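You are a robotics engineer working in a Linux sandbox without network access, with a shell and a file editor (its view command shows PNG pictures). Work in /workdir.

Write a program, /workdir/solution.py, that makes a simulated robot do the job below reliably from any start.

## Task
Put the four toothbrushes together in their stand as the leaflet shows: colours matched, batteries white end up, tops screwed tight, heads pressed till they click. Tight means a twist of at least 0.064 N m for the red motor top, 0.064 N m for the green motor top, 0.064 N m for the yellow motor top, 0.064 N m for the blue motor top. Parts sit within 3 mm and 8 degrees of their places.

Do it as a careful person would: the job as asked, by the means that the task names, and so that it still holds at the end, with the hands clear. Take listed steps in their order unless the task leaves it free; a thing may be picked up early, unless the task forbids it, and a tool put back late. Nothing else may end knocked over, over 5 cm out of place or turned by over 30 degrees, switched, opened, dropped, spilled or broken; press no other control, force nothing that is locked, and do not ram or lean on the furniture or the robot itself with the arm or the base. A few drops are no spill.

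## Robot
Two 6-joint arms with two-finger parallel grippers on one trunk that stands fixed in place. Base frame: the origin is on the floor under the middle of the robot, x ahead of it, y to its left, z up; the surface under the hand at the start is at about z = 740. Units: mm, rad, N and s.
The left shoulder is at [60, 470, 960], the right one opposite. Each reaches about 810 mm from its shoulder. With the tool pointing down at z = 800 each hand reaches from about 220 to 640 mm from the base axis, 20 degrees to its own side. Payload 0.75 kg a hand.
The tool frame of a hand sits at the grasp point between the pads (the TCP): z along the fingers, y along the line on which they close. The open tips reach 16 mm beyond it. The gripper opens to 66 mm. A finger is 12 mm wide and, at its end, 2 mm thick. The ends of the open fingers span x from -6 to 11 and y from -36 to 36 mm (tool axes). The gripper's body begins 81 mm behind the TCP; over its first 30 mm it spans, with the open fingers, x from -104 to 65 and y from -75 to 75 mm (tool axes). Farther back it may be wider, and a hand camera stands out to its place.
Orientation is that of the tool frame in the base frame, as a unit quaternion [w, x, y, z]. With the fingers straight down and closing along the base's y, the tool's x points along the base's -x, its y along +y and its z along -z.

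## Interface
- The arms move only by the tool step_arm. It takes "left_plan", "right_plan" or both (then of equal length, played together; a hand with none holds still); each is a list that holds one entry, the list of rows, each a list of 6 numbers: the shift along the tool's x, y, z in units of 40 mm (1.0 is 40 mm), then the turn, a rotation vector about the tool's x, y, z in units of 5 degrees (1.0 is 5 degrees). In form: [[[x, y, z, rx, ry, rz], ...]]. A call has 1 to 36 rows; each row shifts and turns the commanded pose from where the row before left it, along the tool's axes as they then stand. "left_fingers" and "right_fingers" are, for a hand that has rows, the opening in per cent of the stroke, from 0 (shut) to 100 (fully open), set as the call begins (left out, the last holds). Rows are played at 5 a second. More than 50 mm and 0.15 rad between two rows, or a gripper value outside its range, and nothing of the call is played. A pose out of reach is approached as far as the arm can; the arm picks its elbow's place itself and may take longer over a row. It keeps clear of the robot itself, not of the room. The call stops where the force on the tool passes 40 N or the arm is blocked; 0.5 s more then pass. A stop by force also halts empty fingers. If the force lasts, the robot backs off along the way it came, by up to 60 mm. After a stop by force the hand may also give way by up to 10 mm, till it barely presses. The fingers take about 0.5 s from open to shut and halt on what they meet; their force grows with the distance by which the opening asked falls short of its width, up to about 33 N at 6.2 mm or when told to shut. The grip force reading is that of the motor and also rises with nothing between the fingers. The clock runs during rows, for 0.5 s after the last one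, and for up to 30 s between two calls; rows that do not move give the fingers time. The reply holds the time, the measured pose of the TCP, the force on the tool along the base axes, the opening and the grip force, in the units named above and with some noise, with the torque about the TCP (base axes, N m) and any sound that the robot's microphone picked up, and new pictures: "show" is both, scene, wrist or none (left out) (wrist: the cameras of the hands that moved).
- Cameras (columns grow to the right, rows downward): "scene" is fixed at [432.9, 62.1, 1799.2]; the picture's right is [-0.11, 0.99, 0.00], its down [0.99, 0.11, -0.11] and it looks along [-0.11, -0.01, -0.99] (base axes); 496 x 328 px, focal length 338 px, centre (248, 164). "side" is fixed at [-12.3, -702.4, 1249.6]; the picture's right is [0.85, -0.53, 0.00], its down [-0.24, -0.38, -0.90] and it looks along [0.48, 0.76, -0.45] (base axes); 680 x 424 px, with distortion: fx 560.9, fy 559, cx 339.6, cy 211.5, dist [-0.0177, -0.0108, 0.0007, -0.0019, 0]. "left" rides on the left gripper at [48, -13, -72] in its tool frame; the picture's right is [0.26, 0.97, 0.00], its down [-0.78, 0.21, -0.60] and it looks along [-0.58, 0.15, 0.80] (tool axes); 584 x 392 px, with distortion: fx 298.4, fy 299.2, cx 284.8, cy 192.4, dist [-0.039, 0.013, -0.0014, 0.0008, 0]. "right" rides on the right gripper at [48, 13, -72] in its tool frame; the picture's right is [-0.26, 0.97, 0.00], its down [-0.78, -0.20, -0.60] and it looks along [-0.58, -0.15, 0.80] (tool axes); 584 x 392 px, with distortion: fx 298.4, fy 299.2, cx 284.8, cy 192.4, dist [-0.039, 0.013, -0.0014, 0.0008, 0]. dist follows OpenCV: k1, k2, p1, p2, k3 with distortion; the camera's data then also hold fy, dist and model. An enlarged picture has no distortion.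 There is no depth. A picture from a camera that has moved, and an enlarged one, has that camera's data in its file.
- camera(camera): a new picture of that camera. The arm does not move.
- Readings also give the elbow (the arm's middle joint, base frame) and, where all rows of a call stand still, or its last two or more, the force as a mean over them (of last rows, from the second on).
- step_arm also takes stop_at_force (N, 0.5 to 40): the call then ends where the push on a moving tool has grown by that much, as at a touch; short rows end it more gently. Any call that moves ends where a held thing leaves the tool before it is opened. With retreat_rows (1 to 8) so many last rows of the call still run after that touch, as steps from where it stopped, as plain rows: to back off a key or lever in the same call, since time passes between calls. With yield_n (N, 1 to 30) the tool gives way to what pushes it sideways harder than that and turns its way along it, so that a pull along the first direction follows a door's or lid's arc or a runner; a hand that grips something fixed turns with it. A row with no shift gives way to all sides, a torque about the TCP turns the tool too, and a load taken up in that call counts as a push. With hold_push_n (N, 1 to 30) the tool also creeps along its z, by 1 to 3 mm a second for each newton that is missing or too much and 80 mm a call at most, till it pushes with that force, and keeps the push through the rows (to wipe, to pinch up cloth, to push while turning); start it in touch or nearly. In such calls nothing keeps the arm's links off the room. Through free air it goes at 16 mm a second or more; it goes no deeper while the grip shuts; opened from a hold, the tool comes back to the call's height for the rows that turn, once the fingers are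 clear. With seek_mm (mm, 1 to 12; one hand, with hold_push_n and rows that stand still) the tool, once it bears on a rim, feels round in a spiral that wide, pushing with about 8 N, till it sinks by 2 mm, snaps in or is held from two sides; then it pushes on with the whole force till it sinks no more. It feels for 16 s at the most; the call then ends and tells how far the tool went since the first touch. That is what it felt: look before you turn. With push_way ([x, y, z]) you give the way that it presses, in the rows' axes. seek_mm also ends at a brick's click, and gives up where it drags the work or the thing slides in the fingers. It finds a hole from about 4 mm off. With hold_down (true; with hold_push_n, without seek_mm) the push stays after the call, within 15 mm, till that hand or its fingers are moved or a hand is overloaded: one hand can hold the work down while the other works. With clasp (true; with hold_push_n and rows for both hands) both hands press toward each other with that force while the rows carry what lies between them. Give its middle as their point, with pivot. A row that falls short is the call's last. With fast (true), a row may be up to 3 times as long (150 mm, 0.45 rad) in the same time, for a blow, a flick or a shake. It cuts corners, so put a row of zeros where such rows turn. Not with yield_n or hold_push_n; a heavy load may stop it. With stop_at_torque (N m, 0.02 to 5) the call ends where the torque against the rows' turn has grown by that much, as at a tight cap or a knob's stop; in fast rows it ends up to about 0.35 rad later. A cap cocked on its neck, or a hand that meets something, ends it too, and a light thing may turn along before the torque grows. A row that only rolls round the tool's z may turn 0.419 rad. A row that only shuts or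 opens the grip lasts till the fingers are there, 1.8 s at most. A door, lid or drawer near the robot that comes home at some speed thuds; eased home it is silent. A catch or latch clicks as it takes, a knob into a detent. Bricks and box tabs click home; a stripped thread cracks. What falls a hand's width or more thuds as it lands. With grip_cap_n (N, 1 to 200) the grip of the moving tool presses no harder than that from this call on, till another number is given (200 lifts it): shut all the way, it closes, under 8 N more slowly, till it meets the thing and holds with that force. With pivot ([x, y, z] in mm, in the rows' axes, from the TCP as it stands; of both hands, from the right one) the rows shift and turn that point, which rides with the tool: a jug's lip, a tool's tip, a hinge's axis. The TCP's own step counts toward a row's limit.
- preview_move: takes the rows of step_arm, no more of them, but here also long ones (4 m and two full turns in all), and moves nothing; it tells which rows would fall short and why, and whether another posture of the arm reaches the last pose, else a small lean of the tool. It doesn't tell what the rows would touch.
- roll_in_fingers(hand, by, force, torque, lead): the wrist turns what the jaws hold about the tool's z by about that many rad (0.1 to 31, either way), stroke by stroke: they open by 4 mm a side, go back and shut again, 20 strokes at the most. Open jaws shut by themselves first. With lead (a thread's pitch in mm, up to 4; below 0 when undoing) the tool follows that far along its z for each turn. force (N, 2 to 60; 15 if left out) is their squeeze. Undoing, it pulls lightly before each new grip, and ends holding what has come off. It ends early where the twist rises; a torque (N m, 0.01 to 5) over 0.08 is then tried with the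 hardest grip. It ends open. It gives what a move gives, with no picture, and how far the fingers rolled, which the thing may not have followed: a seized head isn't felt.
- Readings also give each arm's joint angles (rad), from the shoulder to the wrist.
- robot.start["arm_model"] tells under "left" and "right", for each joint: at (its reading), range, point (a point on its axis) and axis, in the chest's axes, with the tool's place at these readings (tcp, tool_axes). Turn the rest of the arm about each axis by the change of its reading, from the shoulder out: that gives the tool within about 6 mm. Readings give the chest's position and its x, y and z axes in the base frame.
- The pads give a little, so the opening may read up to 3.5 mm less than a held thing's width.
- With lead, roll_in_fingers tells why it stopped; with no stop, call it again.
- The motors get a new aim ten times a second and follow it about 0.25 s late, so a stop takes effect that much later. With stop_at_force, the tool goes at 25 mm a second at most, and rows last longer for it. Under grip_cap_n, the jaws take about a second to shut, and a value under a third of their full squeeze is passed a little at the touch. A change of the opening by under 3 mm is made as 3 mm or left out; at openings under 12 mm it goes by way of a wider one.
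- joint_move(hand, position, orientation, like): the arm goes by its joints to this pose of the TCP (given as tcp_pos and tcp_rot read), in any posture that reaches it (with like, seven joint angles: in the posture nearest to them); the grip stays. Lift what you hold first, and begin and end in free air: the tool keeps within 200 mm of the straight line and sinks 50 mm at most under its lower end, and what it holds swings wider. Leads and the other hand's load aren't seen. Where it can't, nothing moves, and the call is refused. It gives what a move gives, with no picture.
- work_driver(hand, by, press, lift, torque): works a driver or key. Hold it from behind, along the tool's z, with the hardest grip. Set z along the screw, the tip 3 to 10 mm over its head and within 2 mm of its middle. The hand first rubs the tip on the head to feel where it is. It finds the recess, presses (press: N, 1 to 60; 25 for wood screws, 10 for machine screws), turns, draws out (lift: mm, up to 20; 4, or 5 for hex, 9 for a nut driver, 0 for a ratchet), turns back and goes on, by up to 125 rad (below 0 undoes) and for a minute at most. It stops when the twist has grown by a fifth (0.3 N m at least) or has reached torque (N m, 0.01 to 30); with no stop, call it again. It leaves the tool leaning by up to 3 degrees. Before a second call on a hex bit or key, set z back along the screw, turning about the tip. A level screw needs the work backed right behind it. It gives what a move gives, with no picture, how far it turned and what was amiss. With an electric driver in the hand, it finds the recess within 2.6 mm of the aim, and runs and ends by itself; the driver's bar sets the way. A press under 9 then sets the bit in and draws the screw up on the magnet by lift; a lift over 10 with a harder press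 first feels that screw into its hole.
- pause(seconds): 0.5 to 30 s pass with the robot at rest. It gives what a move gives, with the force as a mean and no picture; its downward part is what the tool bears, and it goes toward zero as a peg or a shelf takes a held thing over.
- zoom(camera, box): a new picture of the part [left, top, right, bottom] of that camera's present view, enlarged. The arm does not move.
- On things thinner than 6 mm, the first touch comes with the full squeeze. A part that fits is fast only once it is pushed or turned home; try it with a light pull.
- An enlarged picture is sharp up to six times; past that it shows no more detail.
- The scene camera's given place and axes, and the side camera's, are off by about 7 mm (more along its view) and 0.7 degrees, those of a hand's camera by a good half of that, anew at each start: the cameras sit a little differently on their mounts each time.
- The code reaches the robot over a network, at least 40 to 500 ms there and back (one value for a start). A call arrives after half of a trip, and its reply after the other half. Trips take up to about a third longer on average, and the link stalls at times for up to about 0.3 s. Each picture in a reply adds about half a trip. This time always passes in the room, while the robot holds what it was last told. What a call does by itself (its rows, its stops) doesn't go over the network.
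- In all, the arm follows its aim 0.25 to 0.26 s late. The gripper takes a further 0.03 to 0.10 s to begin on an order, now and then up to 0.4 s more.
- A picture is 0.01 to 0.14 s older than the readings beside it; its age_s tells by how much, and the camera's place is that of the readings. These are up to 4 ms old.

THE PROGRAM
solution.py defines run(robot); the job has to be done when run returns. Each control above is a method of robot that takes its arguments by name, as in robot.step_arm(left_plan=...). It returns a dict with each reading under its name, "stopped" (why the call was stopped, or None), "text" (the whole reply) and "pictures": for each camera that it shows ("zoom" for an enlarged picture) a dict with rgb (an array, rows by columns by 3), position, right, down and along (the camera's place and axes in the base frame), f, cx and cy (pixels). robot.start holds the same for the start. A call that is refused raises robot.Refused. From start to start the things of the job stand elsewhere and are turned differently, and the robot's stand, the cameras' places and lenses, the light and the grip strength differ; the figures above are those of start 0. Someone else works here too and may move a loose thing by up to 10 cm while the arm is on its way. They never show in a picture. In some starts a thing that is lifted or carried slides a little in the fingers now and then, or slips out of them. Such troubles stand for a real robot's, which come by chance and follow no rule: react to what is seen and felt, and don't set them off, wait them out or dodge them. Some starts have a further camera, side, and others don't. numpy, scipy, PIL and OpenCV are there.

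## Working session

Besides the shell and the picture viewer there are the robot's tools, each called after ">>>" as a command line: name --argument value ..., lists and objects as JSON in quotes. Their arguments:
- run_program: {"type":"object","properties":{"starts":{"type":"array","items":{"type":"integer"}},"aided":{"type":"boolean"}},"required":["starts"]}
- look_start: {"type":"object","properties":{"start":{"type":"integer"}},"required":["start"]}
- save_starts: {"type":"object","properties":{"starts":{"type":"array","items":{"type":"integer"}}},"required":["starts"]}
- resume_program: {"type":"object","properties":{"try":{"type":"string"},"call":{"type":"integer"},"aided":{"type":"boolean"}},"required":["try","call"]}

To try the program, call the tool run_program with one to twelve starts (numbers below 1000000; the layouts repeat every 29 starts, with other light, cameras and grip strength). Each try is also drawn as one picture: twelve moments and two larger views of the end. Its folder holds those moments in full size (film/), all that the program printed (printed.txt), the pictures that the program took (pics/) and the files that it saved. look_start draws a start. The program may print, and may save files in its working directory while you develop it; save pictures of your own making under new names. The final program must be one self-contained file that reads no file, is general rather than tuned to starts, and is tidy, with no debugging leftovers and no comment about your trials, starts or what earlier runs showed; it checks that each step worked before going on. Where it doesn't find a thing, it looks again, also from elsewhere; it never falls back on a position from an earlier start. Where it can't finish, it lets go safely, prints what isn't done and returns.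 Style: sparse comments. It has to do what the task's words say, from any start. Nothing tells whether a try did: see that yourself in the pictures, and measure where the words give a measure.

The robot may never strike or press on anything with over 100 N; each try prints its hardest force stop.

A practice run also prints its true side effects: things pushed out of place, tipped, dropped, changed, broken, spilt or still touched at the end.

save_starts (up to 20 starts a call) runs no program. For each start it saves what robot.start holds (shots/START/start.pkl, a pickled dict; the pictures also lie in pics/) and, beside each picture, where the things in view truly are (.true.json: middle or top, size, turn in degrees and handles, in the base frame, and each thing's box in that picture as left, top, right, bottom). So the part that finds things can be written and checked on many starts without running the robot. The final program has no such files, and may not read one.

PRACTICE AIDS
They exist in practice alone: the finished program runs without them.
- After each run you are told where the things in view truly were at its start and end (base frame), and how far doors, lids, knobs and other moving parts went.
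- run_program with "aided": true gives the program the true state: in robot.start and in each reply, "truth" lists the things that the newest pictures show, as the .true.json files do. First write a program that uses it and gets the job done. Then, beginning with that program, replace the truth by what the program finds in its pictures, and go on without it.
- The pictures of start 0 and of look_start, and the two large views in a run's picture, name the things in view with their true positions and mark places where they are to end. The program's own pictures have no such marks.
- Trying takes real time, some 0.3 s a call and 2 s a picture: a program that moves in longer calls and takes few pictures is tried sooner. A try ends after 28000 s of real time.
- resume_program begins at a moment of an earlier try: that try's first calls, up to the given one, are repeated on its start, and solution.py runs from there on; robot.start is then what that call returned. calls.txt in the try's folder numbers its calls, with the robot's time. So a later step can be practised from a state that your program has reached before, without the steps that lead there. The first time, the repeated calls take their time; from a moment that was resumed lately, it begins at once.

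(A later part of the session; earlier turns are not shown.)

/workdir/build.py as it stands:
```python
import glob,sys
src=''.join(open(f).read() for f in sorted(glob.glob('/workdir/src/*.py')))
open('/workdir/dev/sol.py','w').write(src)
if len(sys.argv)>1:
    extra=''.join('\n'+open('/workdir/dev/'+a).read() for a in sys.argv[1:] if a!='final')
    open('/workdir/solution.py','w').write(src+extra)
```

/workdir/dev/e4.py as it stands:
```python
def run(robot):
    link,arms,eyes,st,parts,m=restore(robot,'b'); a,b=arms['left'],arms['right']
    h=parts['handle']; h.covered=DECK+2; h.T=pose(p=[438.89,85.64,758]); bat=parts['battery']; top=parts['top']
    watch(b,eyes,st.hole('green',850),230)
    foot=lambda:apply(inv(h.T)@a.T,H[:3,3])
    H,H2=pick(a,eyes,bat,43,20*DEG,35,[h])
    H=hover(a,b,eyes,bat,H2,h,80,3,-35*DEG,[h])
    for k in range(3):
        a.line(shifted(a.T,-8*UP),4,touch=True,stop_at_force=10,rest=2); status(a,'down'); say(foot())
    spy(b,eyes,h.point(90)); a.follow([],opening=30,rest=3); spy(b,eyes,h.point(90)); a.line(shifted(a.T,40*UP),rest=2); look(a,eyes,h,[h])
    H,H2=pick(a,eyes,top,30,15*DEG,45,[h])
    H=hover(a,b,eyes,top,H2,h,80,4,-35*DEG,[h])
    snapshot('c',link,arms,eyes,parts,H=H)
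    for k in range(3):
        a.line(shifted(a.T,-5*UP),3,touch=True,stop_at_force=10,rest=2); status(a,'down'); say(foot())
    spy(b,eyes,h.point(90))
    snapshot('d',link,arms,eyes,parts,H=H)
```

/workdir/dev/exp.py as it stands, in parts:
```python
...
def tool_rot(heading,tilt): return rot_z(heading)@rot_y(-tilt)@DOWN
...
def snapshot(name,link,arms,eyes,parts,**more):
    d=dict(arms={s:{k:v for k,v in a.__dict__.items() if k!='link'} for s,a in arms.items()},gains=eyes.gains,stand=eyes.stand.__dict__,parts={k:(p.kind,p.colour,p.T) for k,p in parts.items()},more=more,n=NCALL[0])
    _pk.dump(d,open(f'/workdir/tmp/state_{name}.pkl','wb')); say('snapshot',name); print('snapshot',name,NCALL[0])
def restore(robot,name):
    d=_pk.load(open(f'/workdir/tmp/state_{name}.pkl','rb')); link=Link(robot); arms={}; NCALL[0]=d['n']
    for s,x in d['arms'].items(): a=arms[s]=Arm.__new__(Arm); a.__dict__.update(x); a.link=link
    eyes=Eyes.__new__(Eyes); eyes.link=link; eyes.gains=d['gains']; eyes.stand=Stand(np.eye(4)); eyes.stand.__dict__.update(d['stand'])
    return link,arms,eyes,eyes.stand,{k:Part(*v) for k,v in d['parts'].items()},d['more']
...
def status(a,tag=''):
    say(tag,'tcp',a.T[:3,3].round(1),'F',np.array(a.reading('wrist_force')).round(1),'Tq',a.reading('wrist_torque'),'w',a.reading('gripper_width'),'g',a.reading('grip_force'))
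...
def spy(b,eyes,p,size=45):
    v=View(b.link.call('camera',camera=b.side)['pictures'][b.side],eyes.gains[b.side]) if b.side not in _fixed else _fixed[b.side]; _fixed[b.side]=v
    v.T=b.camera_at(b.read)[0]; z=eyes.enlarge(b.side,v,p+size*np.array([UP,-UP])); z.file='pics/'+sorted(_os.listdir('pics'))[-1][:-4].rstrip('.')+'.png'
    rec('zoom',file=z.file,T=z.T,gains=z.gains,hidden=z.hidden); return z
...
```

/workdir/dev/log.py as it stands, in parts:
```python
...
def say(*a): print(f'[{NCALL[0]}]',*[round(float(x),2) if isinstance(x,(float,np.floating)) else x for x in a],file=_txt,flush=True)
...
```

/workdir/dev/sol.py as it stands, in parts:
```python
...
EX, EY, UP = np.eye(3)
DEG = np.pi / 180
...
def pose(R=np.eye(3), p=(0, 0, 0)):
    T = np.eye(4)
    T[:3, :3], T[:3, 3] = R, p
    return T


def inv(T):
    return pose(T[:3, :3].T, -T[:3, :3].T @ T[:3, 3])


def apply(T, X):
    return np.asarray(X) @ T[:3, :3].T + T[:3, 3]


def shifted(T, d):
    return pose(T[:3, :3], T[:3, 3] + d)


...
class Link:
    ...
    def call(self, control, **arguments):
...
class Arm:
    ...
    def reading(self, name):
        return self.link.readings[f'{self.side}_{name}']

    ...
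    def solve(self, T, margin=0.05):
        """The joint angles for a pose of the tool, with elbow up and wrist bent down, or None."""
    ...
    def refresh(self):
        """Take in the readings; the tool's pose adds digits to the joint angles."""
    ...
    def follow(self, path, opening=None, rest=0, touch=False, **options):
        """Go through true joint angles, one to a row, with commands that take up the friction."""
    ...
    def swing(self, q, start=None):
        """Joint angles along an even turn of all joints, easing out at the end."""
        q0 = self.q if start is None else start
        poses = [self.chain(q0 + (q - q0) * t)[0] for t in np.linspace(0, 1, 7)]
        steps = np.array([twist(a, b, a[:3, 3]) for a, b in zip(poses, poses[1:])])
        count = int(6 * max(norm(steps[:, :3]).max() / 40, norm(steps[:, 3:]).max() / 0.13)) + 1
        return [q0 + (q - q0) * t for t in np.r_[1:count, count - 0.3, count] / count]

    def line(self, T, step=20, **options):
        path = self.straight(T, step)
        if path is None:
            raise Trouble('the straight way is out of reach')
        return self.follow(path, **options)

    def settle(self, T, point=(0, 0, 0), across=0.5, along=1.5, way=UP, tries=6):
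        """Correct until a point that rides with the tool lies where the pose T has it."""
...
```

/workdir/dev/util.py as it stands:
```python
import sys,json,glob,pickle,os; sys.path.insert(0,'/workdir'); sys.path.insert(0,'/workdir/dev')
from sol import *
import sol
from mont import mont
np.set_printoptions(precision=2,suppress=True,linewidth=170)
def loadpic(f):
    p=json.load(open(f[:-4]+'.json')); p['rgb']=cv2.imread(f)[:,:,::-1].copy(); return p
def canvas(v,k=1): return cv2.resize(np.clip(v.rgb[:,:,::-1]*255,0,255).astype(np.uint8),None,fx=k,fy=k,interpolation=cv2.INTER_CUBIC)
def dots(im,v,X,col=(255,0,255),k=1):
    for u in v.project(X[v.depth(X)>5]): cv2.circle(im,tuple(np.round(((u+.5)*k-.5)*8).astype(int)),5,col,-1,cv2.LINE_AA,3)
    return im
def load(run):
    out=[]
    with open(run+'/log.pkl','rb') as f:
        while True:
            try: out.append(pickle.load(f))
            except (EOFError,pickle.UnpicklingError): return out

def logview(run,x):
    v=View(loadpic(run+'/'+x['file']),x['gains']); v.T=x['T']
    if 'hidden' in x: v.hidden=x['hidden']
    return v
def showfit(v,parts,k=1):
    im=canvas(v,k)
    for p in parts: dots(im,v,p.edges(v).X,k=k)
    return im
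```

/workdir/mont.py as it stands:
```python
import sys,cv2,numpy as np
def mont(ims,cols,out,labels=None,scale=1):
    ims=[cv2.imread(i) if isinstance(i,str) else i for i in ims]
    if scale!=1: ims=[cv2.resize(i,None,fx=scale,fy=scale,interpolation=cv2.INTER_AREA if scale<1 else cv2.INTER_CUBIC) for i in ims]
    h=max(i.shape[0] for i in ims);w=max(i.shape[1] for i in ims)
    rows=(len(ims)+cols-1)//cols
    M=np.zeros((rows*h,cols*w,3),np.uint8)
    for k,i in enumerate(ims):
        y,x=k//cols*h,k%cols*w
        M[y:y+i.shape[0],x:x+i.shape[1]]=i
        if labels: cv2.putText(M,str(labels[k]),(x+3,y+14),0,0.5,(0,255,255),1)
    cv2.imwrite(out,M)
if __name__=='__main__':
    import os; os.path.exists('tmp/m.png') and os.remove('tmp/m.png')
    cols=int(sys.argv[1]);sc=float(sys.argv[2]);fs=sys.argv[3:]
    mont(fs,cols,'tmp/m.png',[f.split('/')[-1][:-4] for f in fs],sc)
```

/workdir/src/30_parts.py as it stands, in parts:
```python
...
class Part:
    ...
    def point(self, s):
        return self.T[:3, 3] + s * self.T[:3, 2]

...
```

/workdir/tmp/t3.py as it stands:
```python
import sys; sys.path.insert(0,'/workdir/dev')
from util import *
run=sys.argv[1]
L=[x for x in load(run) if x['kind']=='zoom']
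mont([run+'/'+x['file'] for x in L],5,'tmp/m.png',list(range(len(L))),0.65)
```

```bash
cd /workdir && sed -i 's/pick(a,eyes,bat,43,20\*DEG,35,\[h\])/pick(a,eyes,bat,43,12*DEG,35,[h],0)/; s/pick(a,eyes,top,30,15\*DEG,45,\[h\])/pick(a,eyes,top,34,5*DEG,40,[h],-80*DEG)/' dev/e4.py && python3 build.py log.py exp.py e4.py
```

```text
(no output)
```

>>> resume_program --try "011_start5" --call 117

```text
start 5: the program ran to its end; ended at 300 s after 63 calls; force stops 0; side effects: tb top green is still touched; picture: runs/013_start5/film.png
truly, at the start (base frame, mm): red brush handle middle [455.0, 293.0, 790.0], turned -90.0 degrees; purple battery middle [390.0, 351.0, 775.0], turned 71.0 degrees; red name ring middle [329.0, 187.0, 754.0], turned 79.0 degrees; green brush handle middle [584.0, 336.0, 780.0], turned 56.0 degrees; purple battery middle [355.0, 275.0, 775.0], turned -173.0 degrees; green name ring middle [290.0, 342.0, 744.0], turned 89.0 degrees; yellow brush handle middle [568.0, -181.0, 780.0], turned -109.0 degrees; purple battery middle [338.0, -2.0, 775.0], turned -130.0 degrees; yellow name ring middle [413.0, -185.0, 754.0], turned -3.0 degrees; blue brush handle middle [594.0, -229.0, 780.0], turned 161.0 degrees; purple battery middle [421.0, -230.0, 775.0], turned 78.0 degrees; blue name ring middle [398.0, -278.0, 744.0], turned -32.0 degrees; red motor top middle [486.0, 422.0, 753.0], turned 89.0 degrees; white brush head middle [513.0, 233.0, 784.0], turned -90.0 degrees; green motor top middle [455.0, 233.0, 790.0], turned -90.0 degrees; white brush head middle [513.0, 293.0, 784.0], turned -90.0 degrees
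truly, at the end (base frame, mm): red brush handle middle [455.0, 293.0, 790.0], turned -90.0 degrees; purple battery middle [390.0, 351.0, 775.0], turned 71.0 degrees; red name ring middle [329.0, 187.0, 754.0], turned 79.0 degrees; green brush handle middle [434.0, 88.0, 798.0], turned 41.0 degrees; purple battery middle [436.0, 88.0, 821.0], turned 163.0 degrees; green name ring middle [290.0, 342.0, 744.0], turned 89.0 degrees; yellow brush handle middle [568.0, -181.0, 780.0], turned -109.0 degrees; purple battery middle [338.0, -2.0, 775.0], turned -130.0 degrees; yellow name ring middle [413.0, -185.0, 754.0], turned -3.0 degrees; blue brush handle middle [594.0, -229.0, 780.0], turned 161.0 degrees; purple battery middle [421.0, -230.0, 775.0], turned 78.0 degrees; blue name ring middle [398.0, -278.0, 744.0], turned -32.0 degrees; red motor top middle [486.0, 422.0, 753.0], turned 89.0 degrees; white brush head middle [514.0, 233.0, 784.0], turned -90.0 degrees; green motor top middle [436.0, 86.0, 878.0], turned -46.0 degrees; white brush head middle [514.0, 293.0, 784.0], turned -90.0 degrees
snapshot c 176
snapshot d 180
```

```bash
cd /workdir && cut -c1-170 runs/013_start5/log.txt; python3 mont.py 5 0.65 runs/013_start5/fit_*.png $(python3 -c "
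import sys; sys.path.insert(0,'dev')
from util import *
print(' '.join('runs/013_start5/'+x['file'] for x in load('runs/013_start5') if x['kind']=='zoom' and (147<x['n']<156 or x['n']>176)))")
```

```text
[117] watch 55 [440.87 -50.65 902.7 ]
[123] fit battery 0.91 [-2.01  0.13  0.2 ] False
[125] miss [-1.1   0.5  -0.15]
[126] gripped tcp [359.9 270.8 792.8] F [-1.4 -0.8  5.4] Tq [0.06, 0.02, 0.03] w 12.9 g 23.0
[128] fit 0.87 [-0.2  -0.46  0.48 -0.   -0.   -0.  ] in hand [ 1.16 -0.17 -1.12] [-0.2   0.   -0.98]
[129] lifted tcp [358.1 272.7 972.7] F [-0.8 -0.7 -4.9] Tq [-0.08, -0.18, -0.03] w 12.9 g 22.9
[131] free fit 0.89 in hand [ 2.96 -0.78 -4.05] [-0.18  0.   -0.98] foot shift [ 0.65 -0.72 -2.7 ]
[137] hover True 0.91 [10.57 -0.57 39.57] 0.82 [-0.66  0.38  0.02]
[142] settle 0.31
[143] down tcp [441.4  85.  873.3] F [ 1.6 -1.   2.3] Tq [0.14, 0.15, 0.04] w 12.9 g 23.1
[143] [ 0.16 -0.02 74.49]
[144] down tcp [441.2  84.7 864.8] F [ 2.2 -1.9  2.7] Tq [0.11, 0.15, -0.02] w 12.9 g 22.4
[144] [-0.07 -0.35 66.  ]
[145] down tcp [440.9  84.2 856.6] F [-1.3  0.7  5.1] Tq [0.11, 0.21, 0.0] w 12.9 g 23.1
[145] [-0.37 -0.84 57.78]
[156] fit green top 0.71 [-2.18 -0.14  0.27] True
[158] miss [ 1.11  0.76 -0.2 ]
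[159] gripped tcp [457.8 229.9 784.3] F [ 0.3 -1.3  7.1] Tq [0.17, 0.08, -0.03] w 25.1 g 22.6
[161] fit 0.68 [-1.41  0.14  0.18 -0.    0.01  0.  ] in hand [ 0.63 -0.06 -0.18] [-0.09  0.   -1.  ]
[162] lifted tcp [456.1 232.  966.5] F [-0.1  1.  -4.8] Tq [-0.16, -0.16, 0.0] w 25.1 g 23.0
[164] free fit 0.68 in hand [ 0.93 -0.17 -1.39] [-0.07  0.   -1.  ] foot shift [-0.48 -0.11 -1.15]
[169] hover True 0.59 [ 3.67 -0.19 33.54] 0.77 [ 0.26  0.21 -0.  ]
[176] settle 1.22
[176] snapshot c
[177] down tcp [438.8  85.3 872.2] F [ 2.  -1.1  6.2] Tq [0.19, 0.12, 0.01] w 25.1 g 23.0
[177] [-0.77 -0.47 80.5 ]
[178] down tcp [439.8  84.  872.1] F [ 0.9 -0.8  9.3] Tq [0.26, 0.16, -0.03] w 25.1 g 23.5
[178] [ 0.42 -2.09 80.41]
[179] down tcp [441.6  83.4 871.9] F [ 1.2 -0.5 11.3] Tq [0.21, 0.11, 0.04] w 25.1 g 22.6
[179] [ 2.4  -2.98 80.21]
[180] snapshot d
```

View /workdir/tmp/m.png

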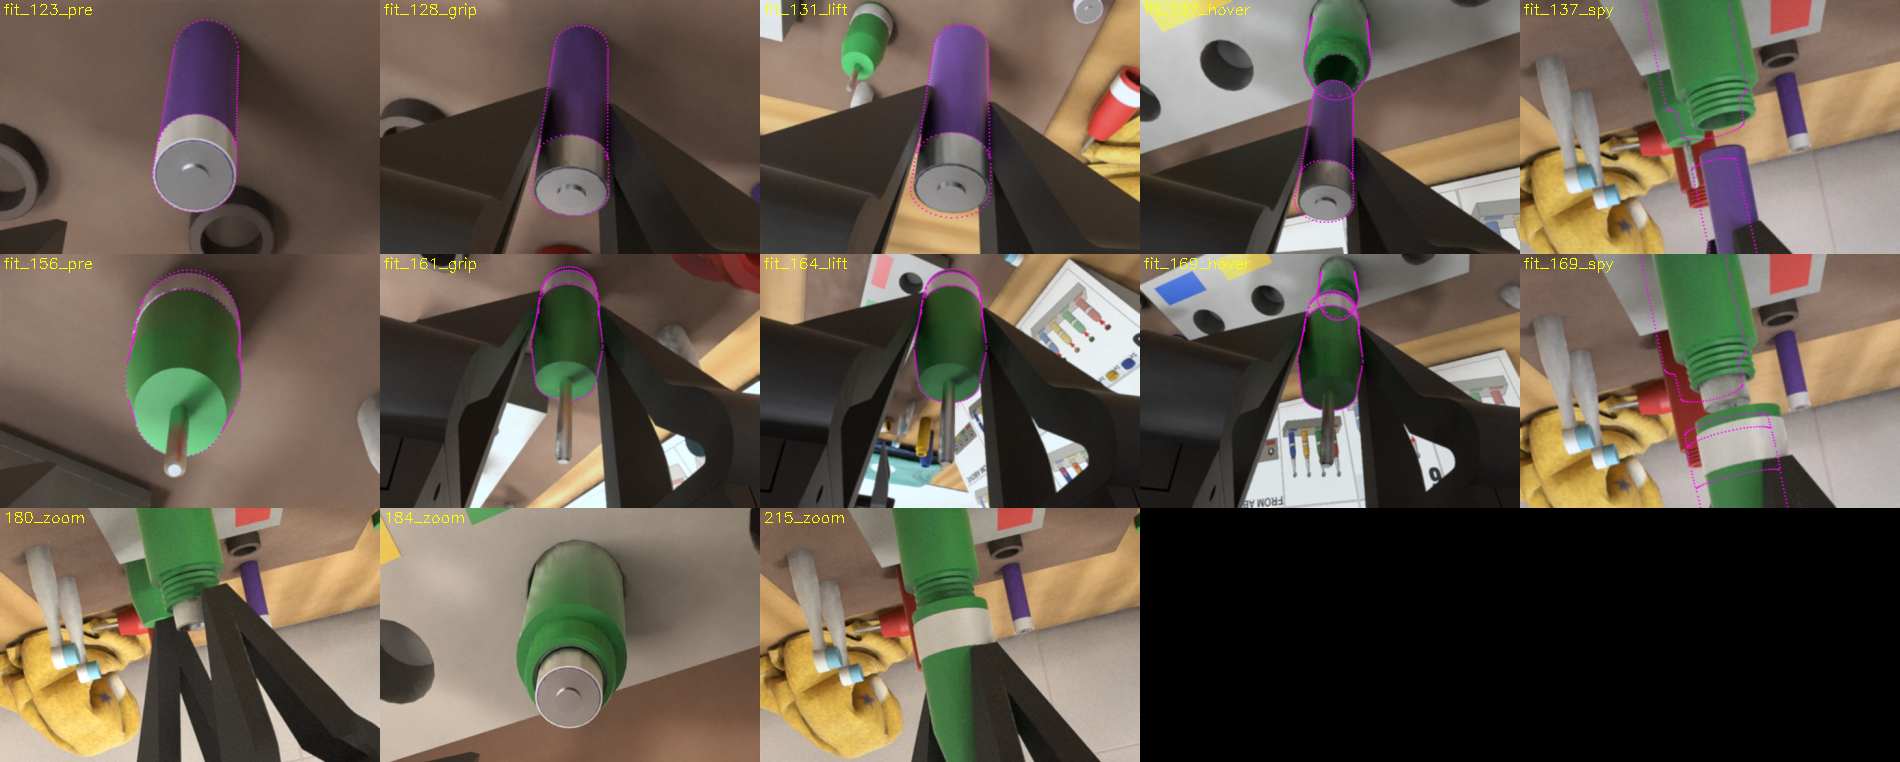

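```bash
cd /workdir
cat >> dev/exp.py <<'E'
def turn(a,p,ang,step=0.14,**o):
    n=int(abs(ang)/step)+1; dn=a.T[:3,:3].T@-UP
    if 'hold_push_n' in o: o['push_way']=dn.tolist()
    r=a.link.call('step_arm',**{a.side+'_plan':[[[0,0,0]+(dn*ang/n/(5*DEG)).tolist()]*n]},pivot=apply(inv(a.T),p).tolist(),**o); a.refresh(); a.command=a.read; return r
E
cat > dev/e5.py <<'E'
def run(robot):
    link,arms,eyes,st,parts,m=restore(robot,'c'); a,b=arms['left'],arms['right']; H=m['H']; h=parts['handle']; top=parts['top']
    foot=lambda:apply(inv(h.T)@a.T,H[:3,3])
    a.line(shifted(a.T,-5*UP),3,touch=True,stop_at_force=10,rest=2); status(a,'down'); say(foot(),a.q)
    for k in range(4):
        turn(a,apply(a.T,H[:3,3]),30*DEG,hold_push_n=3); status(a,'turn'); say(foot(),a.q)
    spy(b,eyes,h.point(90))
    a.follow([],opening=40,rest=3); spy(b,eyes,h.point(90))
    T=pose(tool_rot(0,0),h.point(105)); a.line(T,rest=1); a.settle(T)
    for k in range(4):
        r=link.call('roll_in_fingers',hand='left',by=3.14,force=15,torque=0.08,lead=2.5); a.refresh(); status(a,'roll'); say(r['time_s'],a.q); spy(b,eyes,h.point(90))
    a.command=a.read
    snapshot('e',link,arms,eyes,parts,H=H)
E
python3 build.py log.py exp.py e5.py
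```

```text
(no output)
```

>>> resume_program --try "013_start5" --call 176

```text
start 5: the program ran to its end; ended at 448 s after 23 calls; force stops 0; side effects: none; picture: runs/014_start5/film.png
truly, at the start (base frame, mm): red brush handle middle [455.0, 293.0, 790.0], turned -90.0 degrees; purple battery middle [390.0, 351.0, 775.0], turned 71.0 degrees; red name ring middle [329.0, 187.0, 754.0], turned 79.0 degrees; green brush handle middle [584.0, 336.0, 780.0], turned 56.0 degrees; purple battery middle [355.0, 275.0, 775.0], turned -173.0 degrees; green name ring middle [290.0, 342.0, 744.0], turned 89.0 degrees; yellow brush handle middle [568.0, -181.0, 780.0], turned -109.0 degrees; purple battery middle [338.0, -2.0, 775.0], turned -130.0 degrees; yellow name ring middle [413.0, -185.0, 754.0], turned -3.0 degrees; blue brush handle middle [594.0, -229.0, 780.0], turned 161.0 degrees; purple battery middle [421.0, -230.0, 775.0], turned 78.0 degrees; blue name ring middle [398.0, -278.0, 744.0], turned -32.0 degrees; red motor top middle [486.0, 422.0, 753.0], turned 89.0 degrees; white brush head middle [513.0, 233.0, 784.0], turned -90.0 degrees; green motor top middle [455.0, 233.0, 790.0], turned -90.0 degrees; white brush head middle [513.0, 293.0, 784.0], turned -90.0 degrees
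truly, at the end (base frame, mm): red brush handle middle [455.0, 293.0, 790.0], turned -90.0 degrees; purple battery middle [390.0, 351.0, 775.0], turned 71.0 degrees; red name ring middle [329.0, 187.0, 754.0], turned 79.0 degrees; green brush handle middle [433.0, 89.0, 798.0], turned 99.0 degrees; purple battery middle [433.0, 89.0, 821.0], turned -154.0 degrees; green name ring middle [290.0, 342.0, 744.0], turned 89.0 degrees; yellow brush handle middle [568.0, -181.0, 780.0], turned -109.0 degrees; purple battery middle [338.0, -2.0, 775.0], turned -130.0 degrees; yellow name ring middle [413.0, -185.0, 754.0], turned -3.0 degrees; blue brush handle middle [594.0, -229.0, 780.0], turned 161.0 degrees; purple battery middle [421.0, -230.0, 775.0], turned 78.0 degrees; blue name ring middle [398.0, -278.0, 744.0], turned -32.0 degrees; red motor top middle [486.0, 422.0, 753.0], turned 89.0 degrees; white brush head middle [514.0, 233.0, 784.0], turned -90.0 degrees; green motor top middle [484.0, 79.0, 782.0], turned 94.0 degrees; white brush head middle [514.0, 293.0, 784.0], turned -90.0 degrees
snapshot e 199
```

```bash
cd /workdir && cut -c1-250 runs/014_start5/log.txt; python3 tmp/t3.py runs/014_start5
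```

```text
[177] down tcp [438.8  85.2 872.3] F [ 3.3 -1.8  6.8] Tq [0.12, 0.09, 0.02] w 25.1 g 23.1
[177] [-0.75 -0.64 80.6 ] [ 0.8   0.66  1.22 -0.01  1.18  0.18]
[178] turn tcp [437.7  85.9 872.7] F [-2.3  3.3  5.8] Tq [0.16, -0.08, 0.0] w 25.1 g 23.4
[178] [-1.33  0.85 80.96] [ 0.78  0.66  1.22  0.02  1.19 -0.36]
[179] turn tcp [438.1  86.2 872.5] F [-7.   8.5  5. ] Tq [-0.05, -0.27, 0.03] w 25.1 g 23.5
[179] [-0.41  1.22 80.78] [ 0.77  0.67  1.19  0.06  1.23 -0.9 ]
[180] turn tcp [437.9  86.7 872.3] F [-6.7  8.5  4.7] Tq [-0.1, -0.2, 0.05] w 25.1 g 22.4
[180] [ 0.19  1.51 80.54] [ 0.76  0.69  1.15  0.07  1.28 -1.43]
[181] turn tcp [438.1  86.2 872.1] F [-5.4  6.6  5.3] Tq [-0.08, -0.02, 0.04] w 25.1 g 23.2
[181] [ 0.66  0.48 80.37] [ 0.76  0.73  1.1   0.07  1.34 -1.95]
[192]    > roll_in_fingers ['fingers rolled: 3.142', 'strokes: 2'] None
[192] roll tcp [435.   83.3 860.9] F [-3.5  4.9 -0.5] Tq [-0.13, -0.15, -0.04] w 38.3 g 0.1
[192] 326.5 [ 0.8   0.73  1.13 -0.    1.29 -2.34]
[194]    > roll_in_fingers ['fingers rolled: 0.489', 'strokes: 3', 'stopped: the twist at the wrist rose to the torque asked for'] the twist at the wrist rose to the torque asked for
[194] roll tcp [436.9  82.2 835.4] F [-3.7  3.6 -0.9] Tq [-0.07, -0.11, -0.04] w 66.0 g 0.0
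[194] 392.2 [ 0.81  0.78  1.12 -0.02  1.26 -2.19]
[196]    > roll_in_fingers ['fingers rolled: 3.142', 'strokes: 5'] None
[196] roll tcp [438.8  82.9 837.8] F [-1.1  2.1  0.1] Tq [0.07, -0.03, -0.01] w 38.6 g 0.1
[196] 431.8 [ 0.81  0.78  1.11 -0.03  1.27 -2.16]
[198]    > roll_in_fingers ['fingers rolled: 1.309', 'strokes: 2', 'stopped: the twist at the wrist rose to the torque asked for'] the twist at the wrist rose to the torque asked for
[198] roll tcp [439.   83.4 838.6] F [ 0.5 -1.9  0.4] Tq [0.06, 0.01, -0.03] w 38.6 g 0.1
[198] 447.8 [ 0.8   0.78  1.11 -0.03  1.28 -2.43]
[199] snapshot e
```

View /workdir/tmp/m.png

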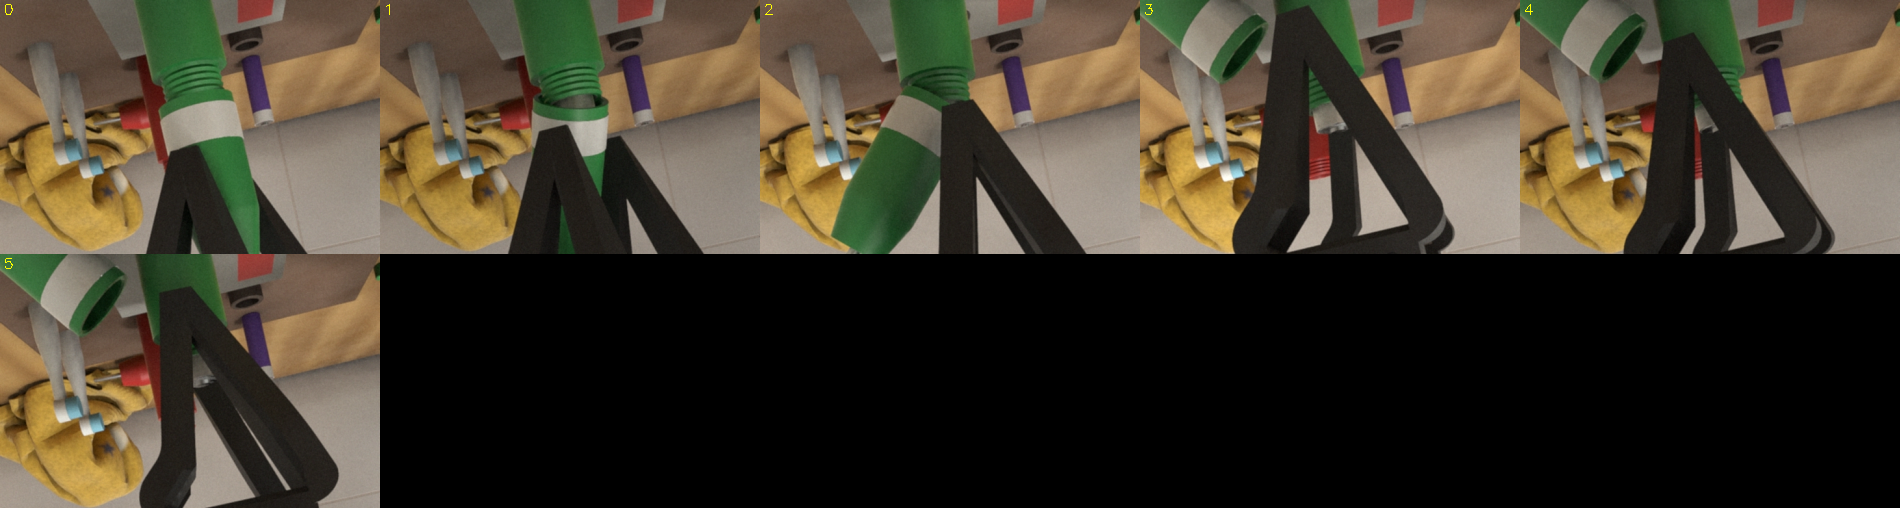

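```bash
cd /workdir && cat >> dev/exp.py <<'E'
def truth(link,*names):
    r=link.call('camera',camera='scene'); 
    for t in r.get('truth',{}).get('things',[]) if isinstance(r.get('truth'),dict) else r.get('truth',[]):
        if any(n in t['name'] for n in names): say('   T',{k:v for k,v in t.items() if k not in('box','boxes','size')})
E
cat > dev/e5.py <<'E'
def run(robot):
    link,arms,eyes,st,parts,m=restore(robot,'c'); a,b=arms['left'],arms['right']; H=m['H']; h=parts['handle']; top=parts['top']
    foot=lambda:apply(inv(h.T)@a.T,H[:3,3])
    def tr():
        r=link.call('camera',camera='right'); say('   T',[(t['name'],t.get('centre'),t.get('yaw'),t.get('tilt'),{k:v for k,v in t.items() if k not in('name','centre','yaw','tilt','box','size','boxes')}) for t in r['truth'] if t['name'] in('green motor top','green brush handle')])
    a.line(shifted(a.T,-5*UP),3,touch=True,stop_at_force=10,rest=2); status(a,'down'); say(foot(),a.q); tr()
    r=a.follow([],rest=3,hold_push_n=4,seek_mm=4,push_way=(a.T[:3,:3].T@-UP).tolist()); status(a,'seek'); say(foot(),r['time_s']); spy(b,eyes,h.point(85),25); tr()
    snapshot('e',link,arms,eyes,parts,H=H)
    for k in range(5):
        turn(a,apply(a.T,H[:3,3]),30*DEG,hold_push_n=4); status(a,'turn'); say(foot(),a.q)
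    spy(b,eyes,h.point(85),25); tr()
    a.follow([],opening=40,rest=3); spy(b,eyes,h.point(85),25); tr()
    snapshot('f',link,arms,eyes,parts,H=H)
E
python3 build.py log.py exp.py e5.py
```

```text
(no output)
```

>>> resume_program --try "013_start5" --call 176 --aided true

```text
start 5: the program ran to its end; ended at 325 s after 16 calls; force stops 0; side effects: none; picture: runs/015_start5/film.png
truly, at the start (base frame, mm): red brush handle middle [455.0, 293.0, 790.0], turned -90.0 degrees; purple battery middle [390.0, 351.0, 775.0], turned 71.0 degrees; red name ring middle [329.0, 187.0, 754.0], turned 79.0 degrees; green brush handle middle [584.0, 336.0, 780.0], turned 56.0 degrees; purple battery middle [355.0, 275.0, 775.0], turned -173.0 degrees; green name ring middle [290.0, 342.0, 744.0], turned 89.0 degrees; yellow brush handle middle [568.0, -181.0, 780.0], turned -109.0 degrees; purple battery middle [338.0, -2.0, 775.0], turned -130.0 degrees; yellow name ring middle [413.0, -185.0, 754.0], turned -3.0 degrees; blue brush handle middle [594.0, -229.0, 780.0], turned 161.0 degrees; purple battery middle [421.0, -230.0, 775.0], turned 78.0 degrees; blue name ring middle [398.0, -278.0, 744.0], turned -32.0 degrees; red motor top middle [486.0, 422.0, 753.0], turned 89.0 degrees; white brush head middle [513.0, 233.0, 784.0], turned -90.0 degrees; green motor top middle [455.0, 233.0, 790.0], turned -90.0 degrees; white brush head middle [513.0, 293.0, 784.0], turned -90.0 degrees
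truly, at the end (base frame, mm): red brush handle middle [455.0, 293.0, 790.0], turned -90.0 degrees; purple battery middle [390.0, 351.0, 775.0], turned 71.0 degrees; red name ring middle [329.0, 187.0, 754.0], turned 79.0 degrees; green brush handle middle [433.0, 88.0, 798.0], turned 36.0 degrees; green name ring middle [290.0, 342.0, 744.0], turned 89.0 degrees; yellow brush handle middle [568.0, -181.0, 780.0], turned -109.0 degrees; purple battery middle [338.0, -2.0, 775.0], turned -130.0 degrees; yellow name ring middle [413.0, -185.0, 754.0], turned -3.0 degrees; blue brush handle middle [594.0, -229.0, 780.0], turned 161.0 degrees; purple battery middle [421.0, -230.0, 775.0], turned 78.0 degrees; blue name ring middle [398.0, -278.0, 744.0], turned -32.0 degrees; red motor top middle [486.0, 422.0, 753.0], turned 89.0 degrees; white brush head middle [514.0, 233.0, 784.0], turned -90.0 degrees; green motor top middle [433.0, 88.0, 873.0], turned 161.0 degrees; white brush head middle [514.0, 293.0, 784.0], turned -90.0 degrees; yellow motor top middle [460.0, -225.0, 763.0], turned 129.0 degrees
snapshot e 182
snapshot f 192
```

```bash
cd /workdir && R=$(ls -d runs/* | tail -1); cut -c1-400 $R/log.txt; python3 tmp/t3.py $R
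```

```text
[177] down tcp [438.8  85.2 872.3] F [ 3.3 -1.8  6.8] Tq [0.12, 0.09, 0.02] w 25.1 g 23.1
[177] [-0.75 -0.64 80.6 ] [ 0.8   0.66  1.22 -0.01  1.18  0.18]
[178]    T [('green brush handle', [433.0, 89.0, 798.0], 42.0, 0, {'foot_top_z': [758.0, 838.0]}), ('green motor top', [433.0, 89.0, 878.0], -46.0, 1, {'foot_top_z': [838.0, 918.0]})]
[179]    > step_arm ['the left tool went since the first touch: [-0.8, 0.0, -5.3]'] None
[179] seek tcp [438.   84.9 866.9] F [11.3 -8.1  8.4] Tq [0.11, 0.02, 0.01] w 25.1 g 23.3
[179] [-1.5  -0.68 75.16] 313.7
[182]    T [('green brush handle', [432.0, 89.0, 798.0], 46.0, 0, {'foot_top_z': [758.0, 838.0]}), ('green motor top', [432.0, 89.0, 874.0], -48.0, 0, {'foot_top_z': [834.0, 914.0]})]
[182] snapshot e
[183] turn tcp [436.4  85.8 867. ] F [-0.5  4.7  1.3] Tq [-0.11, -0.51, 0.0] w 25.1 g 23.4
[183] [-2.42  0.96 75.23] [ 0.79  0.66  1.23  0.01  1.18 -0.34]
[184] turn tcp [435.5  84.7 866.7] F [-3.3  6.9  8.6] Tq [0.21, -0.11, 0.02] w 25.1 g 23.3
[184] [-2.43 -0.52 74.98] [ 0.78  0.66  1.23  0.05  1.18 -0.89]
[185] turn tcp [435.1  84.8 866.5] F [-0.6  3.4  7.2] Tq [0.23, -0.09, 0.01] w 25.1 g 23.5
[185] [-2.57 -0.72 74.75] [ 0.77  0.69  1.18  0.08  1.24 -1.43]
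[186] turn tcp [434.5  85.5 866.3] F [-3.7  5.9  5.2] Tq [0.18, -0.18, 0.01] w 25.1 g 23.5
[186] [-3.07 -0.52 74.54] [ 0.77  0.72  1.13  0.08  1.31 -1.96]
[187] turn tcp [434.6  87.2 866.3] F [-5.8  9.6  6.9] Tq [0.05, -0.12, 0.1] w 25.1 g 22.8
[187] [-2.87  0.74 74.56] [ 0.77  0.74  1.09  0.06  1.36 -2.45]
[189]    T [('green brush handle', [432.0, 89.0, 798.0], 37.0, 3, {'foot_top_z': [758.0, 839.0]}), ('green motor top', [429.0, 91.0, 874.0], 162.0, 3, {'foot_top_z': [833.0, 914.0]})]
[192]    T [('green brush handle', [433.0, 88.0, 798.0], 36.0, 0, {'foot_top_z': [758.0, 838.0]}), ('green motor top', [433.0, 88.0, 873.0], 161.0, 0, {'foot_top_z': [833.0, 913.0]})]
[192] snapshot f
```

View /workdir/tmp/m.png

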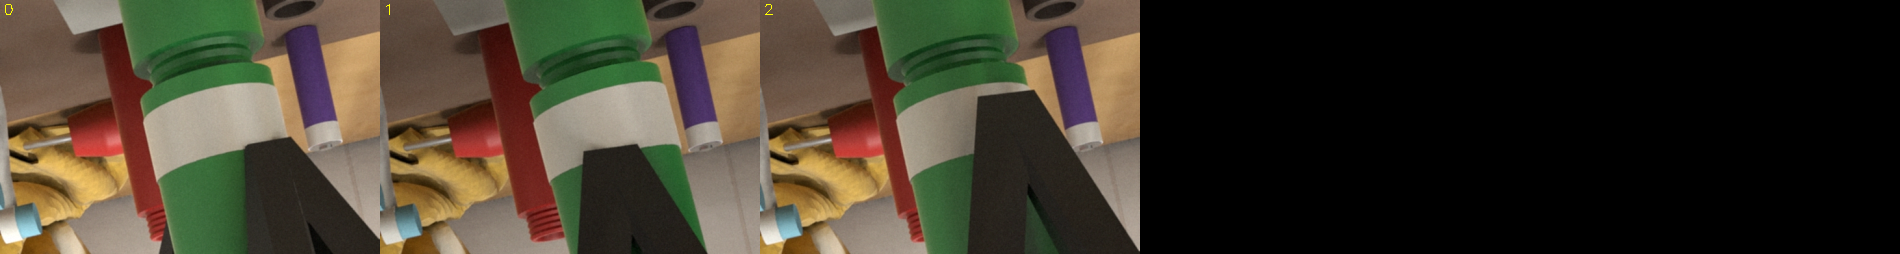

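```bash
cd /workdir && cat >> dev/exp.py <<'E'
def tr(link,cam='right',names=('green motor top','green brush handle')):
    r=link.call('camera',camera=cam); say('   T',[(t['name'].split()[-1],t.get('centre'),t.get('yaw'),t.get('tilt'),*[v for k,v in t.items() if k not in('name','centre','yaw','tilt','box','size','boxes')]) for t in r['truth'] if t['name'] in names and abs(t['centre'][0]-433)<20 and abs(t['centre'][1]-89)<20])
E
cat > dev/e5.py <<'E'
def run(robot):
    link,arms,eyes,st,parts,m=restore(robot,'f'); a,b=arms['left'],arms['right']; H=m['H']; h=parts['handle']; top=parts['top']
    for k in range(9):
        T=pose(tool_rot(50*DEG,0),h.point(106)); a.follow(a.swing(a.solve(T)),opening=40,rest=1); a.settle(T,across=.7,tries=2); a.follow([],opening=0,rest=4)
        o=[]
        for j in range(4):
            r=turn(a,a.T[:3,3],45*DEG,.27,hold_push_n=3); o.append((round(a.T[2,3],1),a.reading('wrist_torque')[2]))
        say(o); a.follow([],opening=40,rest=3); tr(link)
        if k==2: snapshot('g',link,arms,eyes,parts,H=H)
    spy(b,eyes,h.point(85),25); a.line(shifted(a.T,70*UP))
    snapshot('h',link,arms,eyes,parts,H=H)
E
python3 build.py log.py exp.py e5.py
```

```text
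(no output)
```

>>> resume_program --try "015_start5" --call 192 --aided true

```text
start 5: the program ran to its end; ended at 476 s after 91 calls; force stops 0; side effects: none; picture: runs/016_start5/film.png
truly, at the start (base frame, mm): red brush handle middle [455.0, 293.0, 790.0], turned -90.0 degrees; purple battery middle [390.0, 351.0, 775.0], turned 71.0 degrees; red name ring middle [329.0, 187.0, 754.0], turned 79.0 degrees; green brush handle middle [584.0, 336.0, 780.0], turned 56.0 degrees; purple battery middle [355.0, 275.0, 775.0], turned -173.0 degrees; green name ring middle [290.0, 342.0, 744.0], turned 89.0 degrees; yellow brush handle middle [568.0, -181.0, 780.0], turned -109.0 degrees; purple battery middle [338.0, -2.0, 775.0], turned -130.0 degrees; yellow name ring middle [413.0, -185.0, 754.0], turned -3.0 degrees; blue brush handle middle [594.0, -229.0, 780.0], turned 161.0 degrees; purple battery middle [421.0, -230.0, 775.0], turned 78.0 degrees; blue name ring middle [398.0, -278.0, 744.0], turned -32.0 degrees; red motor top middle [486.0, 422.0, 753.0], turned 89.0 degrees; white brush head middle [513.0, 233.0, 784.0], turned -90.0 degrees; green motor top middle [455.0, 233.0, 790.0], turned -90.0 degrees; white brush head middle [513.0, 293.0, 784.0], turned -90.0 degrees
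truly, at the end (base frame, mm): red brush handle middle [455.0, 293.0, 790.0], turned -90.0 degrees; purple battery middle [390.0, 351.0, 775.0], turned 71.0 degrees; red name ring middle [329.0, 187.0, 754.0], turned 79.0 degrees; green brush handle middle [433.0, 88.0, 798.0], turned 65.0 degrees; green name ring middle [290.0, 342.0, 744.0], turned 89.0 degrees; yellow brush handle middle [568.0, -181.0, 780.0], turned -109.0 degrees; purple battery middle [338.0, -2.0, 775.0], turned -130.0 degrees; yellow name ring middle [413.0, -185.0, 754.0], turned -4.0 degrees; blue brush handle middle [594.0, -229.0, 780.0], turned 161.0 degrees; purple battery middle [421.0, -230.0, 775.0], turned 78.0 degrees; blue name ring middle [398.0, -278.0, 744.0], turned -32.0 degrees; red motor top middle [486.0, 422.0, 753.0], turned 89.0 degrees; white brush head middle [514.0, 233.0, 784.0], turned -90.0 degrees; green motor top middle [433.0, 88.0, 868.0], turned -23.0 degrees; white brush head middle [514.0, 293.0, 784.0], turned -90.0 degrees; yellow motor top middle [460.0, -225.0, 763.0], turned 129.0 degrees
snapshot g 221
snapshot h 283
```

```bash
cd /workdir && R=$(ls -d runs/* | tail -1); sed 's/np.float64//g' $R/log.txt | cut -c1-300
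```

```text
[200] [((865.3), -0.05), ((864.5), -0.02), ((864.6), 0.02), ((864.1), 0.04)]
[202]    T [('handle', [434.0, 89.0, 798.0], -15.0, 0, [758.0, 838.0]), ('top', [434.0, 89.0, 873.0], -17.0, 0, [833.0, 913.0])]
[209] [((865.3), 0.05), ((864.7), 0.02), ((864.6), 0.05), ((863.6), 0.06)]
[211]    T [('handle', [434.0, 89.0, 798.0], -56.0, 0, [758.0, 838.0]), ('top', [434.0, 89.0, 872.0], 160.0, 0, [832.0, 912.0])]
[219] [((866.2), 0.03), ((865.9), 0.03), ((865.7), 0.03), ((865.0), 0.01)]
[221]    T [('handle', [434.0, 89.0, 798.0], -81.0, 0, [758.0, 838.0]), ('top', [434.0, 89.0, 871.0], -21.0, 0, [831.0, 911.0])]
[221] snapshot g
[229] [((869.4), 0.05), ((869.5), -0.03), ((869.0), 0.02), ((866.2), 0.05)]
[231]    T [('handle', [434.0, 89.0, 798.0], -124.0, 0, [758.0, 838.0]), ('top', [434.0, 89.0, 870.0], 157.0, 0, [830.0, 910.0])]
[238] [((863.3), 0.03), ((863.6), 0.03), ((863.2), 0.02), ((863.0), 0.01)]
[240]    T [('handle', [434.0, 89.0, 798.0], 168.0, 0, [758.0, 838.0]), ('top', [434.0, 89.0, 870.0], -23.0, 0, [830.0, 910.0])]
[248] [((865.8), 0.02), ((865.9), -0.01), ((865.8), 0.02), ((864.0), 0.04)]
[250]    T [('handle', [434.0, 89.0, 798.0], 119.0, 0, [758.0, 838.0]), ('top', [434.0, 89.0, 869.0], 157.0, 0, [829.0, 909.0])]
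[258] [((863.4), 0.03), ((862.9), 0.01), ((863.0), -0.02), ((862.7), 0.09)]
[260]    T [('handle', [434.0, 89.0, 798.0], 53.0, 0, [758.0, 838.0]), ('top', [434.0, 89.0, 868.0], -23.0, 0, [828.0, 908.0])]
[268] [((861.7), 0.03), ((861.7), 0.02), ((861.4), 0.09), ((862.4), -0.02)]
[270]    T [('handle', [433.0, 89.0, 798.0], -115.0, 0, [758.0, 838.0]), ('top', [433.0, 89.0, 868.0], 157.0, 0, [828.0, 908.0])]
[278] [((863.8), 0.01), ((863.6), 0.09), ((863.9), 0.02), ((863.7), 0.05)]
[280]    T [('handle', [433.0, 88.0, 798.0], 65.0, 0, [758.0, 838.0]), ('top', [433.0, 88.0, 868.0], -23.0, 0, [828.0, 908.0])]
[283] snapshot h
```

```bash
cd /workdir
cat > dev/e5.py <<'E'
def run(robot):
    link,arms,eyes,st,parts,m=restore(robot,'h'); a,b=arms['left'],arms['right']; H=m['H']; h=parts['handle']; top=parts['top']
    T=pose(tool_rot(50*DEG,0),h.point(104)); a.line(shifted(T,60*UP)); 
    o=[]
    for j in range(6): turn(a,a.T[:3,3],5*DEG); o.append(a.reading('wrist_torque')[2])
    say('free',o)
    for N in (6,10,15,20,28):
        a.follow(a.swing(a.solve(T)),opening=40,rest=1); a.settle(T,across=.5,tries=3); a.follow([],opening=0,rest=4)
        o=[]
        for j in range(10):
            r=turn(a,a.T[:3,3],6*DEG,.27,hold_push_n=N); o.append(a.reading('wrist_torque')[2])
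        say(N,o,np.mean(o[4:])); status(a); tr(link); a.follow([],opening=40,rest=3); tr(link)
    snapshot('i',link,arms,eyes,parts,H=H)
E
python3 build.py log.py exp.py e5.py
```

```text
(no output)
```

>>> resume_program --try "016_start5" --call 283 --aided true

```text
start 5: the program crashed; ended at 476 s after 0 calls; force stops 0; side effects: none; picture: runs/017_start5/film.png
truly, at the start (base frame, mm): red brush handle middle [455.0, 293.0, 790.0], turned -90.0 degrees; purple battery middle [390.0, 351.0, 775.0], turned 71.0 degrees; red name ring middle [329.0, 187.0, 754.0], turned 79.0 degrees; green brush handle middle [584.0, 336.0, 780.0], turned 56.0 degrees; purple battery middle [355.0, 275.0, 775.0], turned -173.0 degrees; green name ring middle [290.0, 342.0, 744.0], turned 89.0 degrees; yellow brush handle middle [568.0, -181.0, 780.0], turned -109.0 degrees; purple battery middle [338.0, -2.0, 775.0], turned -130.0 degrees; yellow name ring middle [413.0, -185.0, 754.0], turned -3.0 degrees; blue brush handle middle [594.0, -229.0, 780.0], turned 161.0 degrees; purple battery middle [421.0, -230.0, 775.0], turned 78.0 degrees; blue name ring middle [398.0, -278.0, 744.0], turned -32.0 degrees; red motor top middle [486.0, 422.0, 753.0], turned 89.0 degrees; white brush head middle [513.0, 233.0, 784.0], turned -90.0 degrees; green motor top middle [455.0, 233.0, 790.0], turned -90.0 degrees; white brush head middle [513.0, 293.0, 784.0], turned -90.0 degrees
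truly, at the end (base frame, mm): red brush handle middle [455.0, 293.0, 790.0], turned -90.0 degrees; purple battery middle [390.0, 351.0, 775.0], turned 71.0 degrees; red name ring middle [329.0, 187.0, 754.0], turned 79.0 degrees; green brush handle middle [433.0, 88.0, 798.0], turned 65.0 degrees; green name ring middle [290.0, 342.0, 744.0], turned 89.0 degrees; yellow brush handle middle [568.0, -181.0, 780.0], turned -109.0 degrees; purple battery middle [338.0, -2.0, 775.0], turned -130.0 degrees; yellow name ring middle [413.0, -185.0, 754.0], turned -4.0 degrees; blue brush handle middle [594.0, -229.0, 780.0], turned 161.0 degrees; purple battery middle [421.0, -230.0, 775.0], turned 78.0 degrees; blue name ring middle [398.0, -278.0, 744.0], turned -32.0 degrees; red motor top middle [486.0, 422.0, 753.0], turned 89.0 degrees; white brush head middle [514.0, 233.0, 784.0], turned -90.0 degrees; green motor top middle [433.0, 88.0, 868.0], turned -23.0 degrees; white brush head middle [514.0, 293.0, 784.0], turned -90.0 degrees; yellow motor top middle [460.0, -225.0, 763.0], turned 129.0 degrees
Traceback (most recent call last):
  File "solution.py", line 981, in run
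    T=pose(tool_rot(50*DEG,0),h.point(104)); a.line(shifted(T,60*UP));
                                             ~~~~~~^^^^^^^^^^^^^^^^^^
  File "solution.py", line 771, in line
    raise Trouble('the straight way is out of reach')
<run_path>.Trouble: the straight way is out of reach
```

```bash
cd /workdir && R=$(ls -d runs/* | tail -1); sed 's/np.float64//g' $R/log.txt | cut -c1-300
```

```text
(no output)
```

```bash
cd /workdir && sed -i 's/a.line(shifted(T,60\*UP)); $/go(a,shifted(T,60*UP))/; s/    say(.free.,o)/    say("free",o); go(a,shifted(T,60*UP)); a.line(T)/' dev/e5.py && python3 build.py log.py exp.py e5.py
```

```text
(no output)
```

>>> resume_program --try "016_start5" --call 283 --aided true

```text
start 5: the program ran to its end; ended at 580 s after 99 calls; force stops 0; side effects: none; picture: runs/018_start5/film.png
truly, at the start (base frame, mm): red brush handle middle [455.0, 293.0, 790.0], turned -90.0 degrees; purple battery middle [390.0, 351.0, 775.0], turned 71.0 degrees; red name ring middle [329.0, 187.0, 754.0], turned 79.0 degrees; green brush handle middle [584.0, 336.0, 780.0], turned 56.0 degrees; purple battery middle [355.0, 275.0, 775.0], turned -173.0 degrees; green name ring middle [290.0, 342.0, 744.0], turned 89.0 degrees; yellow brush handle middle [568.0, -181.0, 780.0], turned -109.0 degrees; purple battery middle [338.0, -2.0, 775.0], turned -130.0 degrees; yellow name ring middle [413.0, -185.0, 754.0], turned -3.0 degrees; blue brush handle middle [594.0, -229.0, 780.0], turned 161.0 degrees; purple battery middle [421.0, -230.0, 775.0], turned 78.0 degrees; blue name ring middle [398.0, -278.0, 744.0], turned -32.0 degrees; red motor top middle [486.0, 422.0, 753.0], turned 89.0 degrees; white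 brush head middle [513.0, 233.0, 784.0], turned -90.0 degrees; green motor top middle [455.0, 233.0, 790.0], turned -90.0 degrees; white brush head middle [513.0, 293.0, 784.0], turned -90.0 degrees
truly, at the end (base frame, mm): red brush handle middle [456.0, 292.0, 790.0], turned -90.0 degrees; purple battery middle [391.0, 350.0, 775.0], turned 71.0 degrees; red name ring middle [330.0, 187.0, 754.0], turned 79.0 degrees; green brush handle middle [434.0, 88.0, 798.0], turned 126.0 degrees; green name ring middle [290.0, 342.0, 744.0], turned 89.0 degrees; yellow brush handle middle [568.0, -181.0, 780.0], turned -109.0 degrees; purple battery middle [338.0, -3.0, 775.0], turned -130.0 degrees; yellow name ring middle [413.0, -186.0, 754.0], turned -4.0 degrees; blue brush handle middle [594.0, -229.0, 780.0], turned 161.0 degrees; purple battery middle [421.0, -231.0, 775.0], turned 78.0 degrees; blue name ring middle [398.0, -278.0, 744.0], turned -32.0 degrees; red motor top middle [486.0, 422.0, 753.0], turned 89.0 degrees; white brush head middle [514.0, 232.0, 784.0], turned -90.0 degrees; green motor top middle [434.0, 88.0, 868.0], turned 38.0 degrees; white brush head middle [514.0, 292.0, 784.0], turned -90.0 degrees; yellow motor top middle [461.0, -226.0, 763.0], turned 129.0 degrees
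snapshot i 382
```

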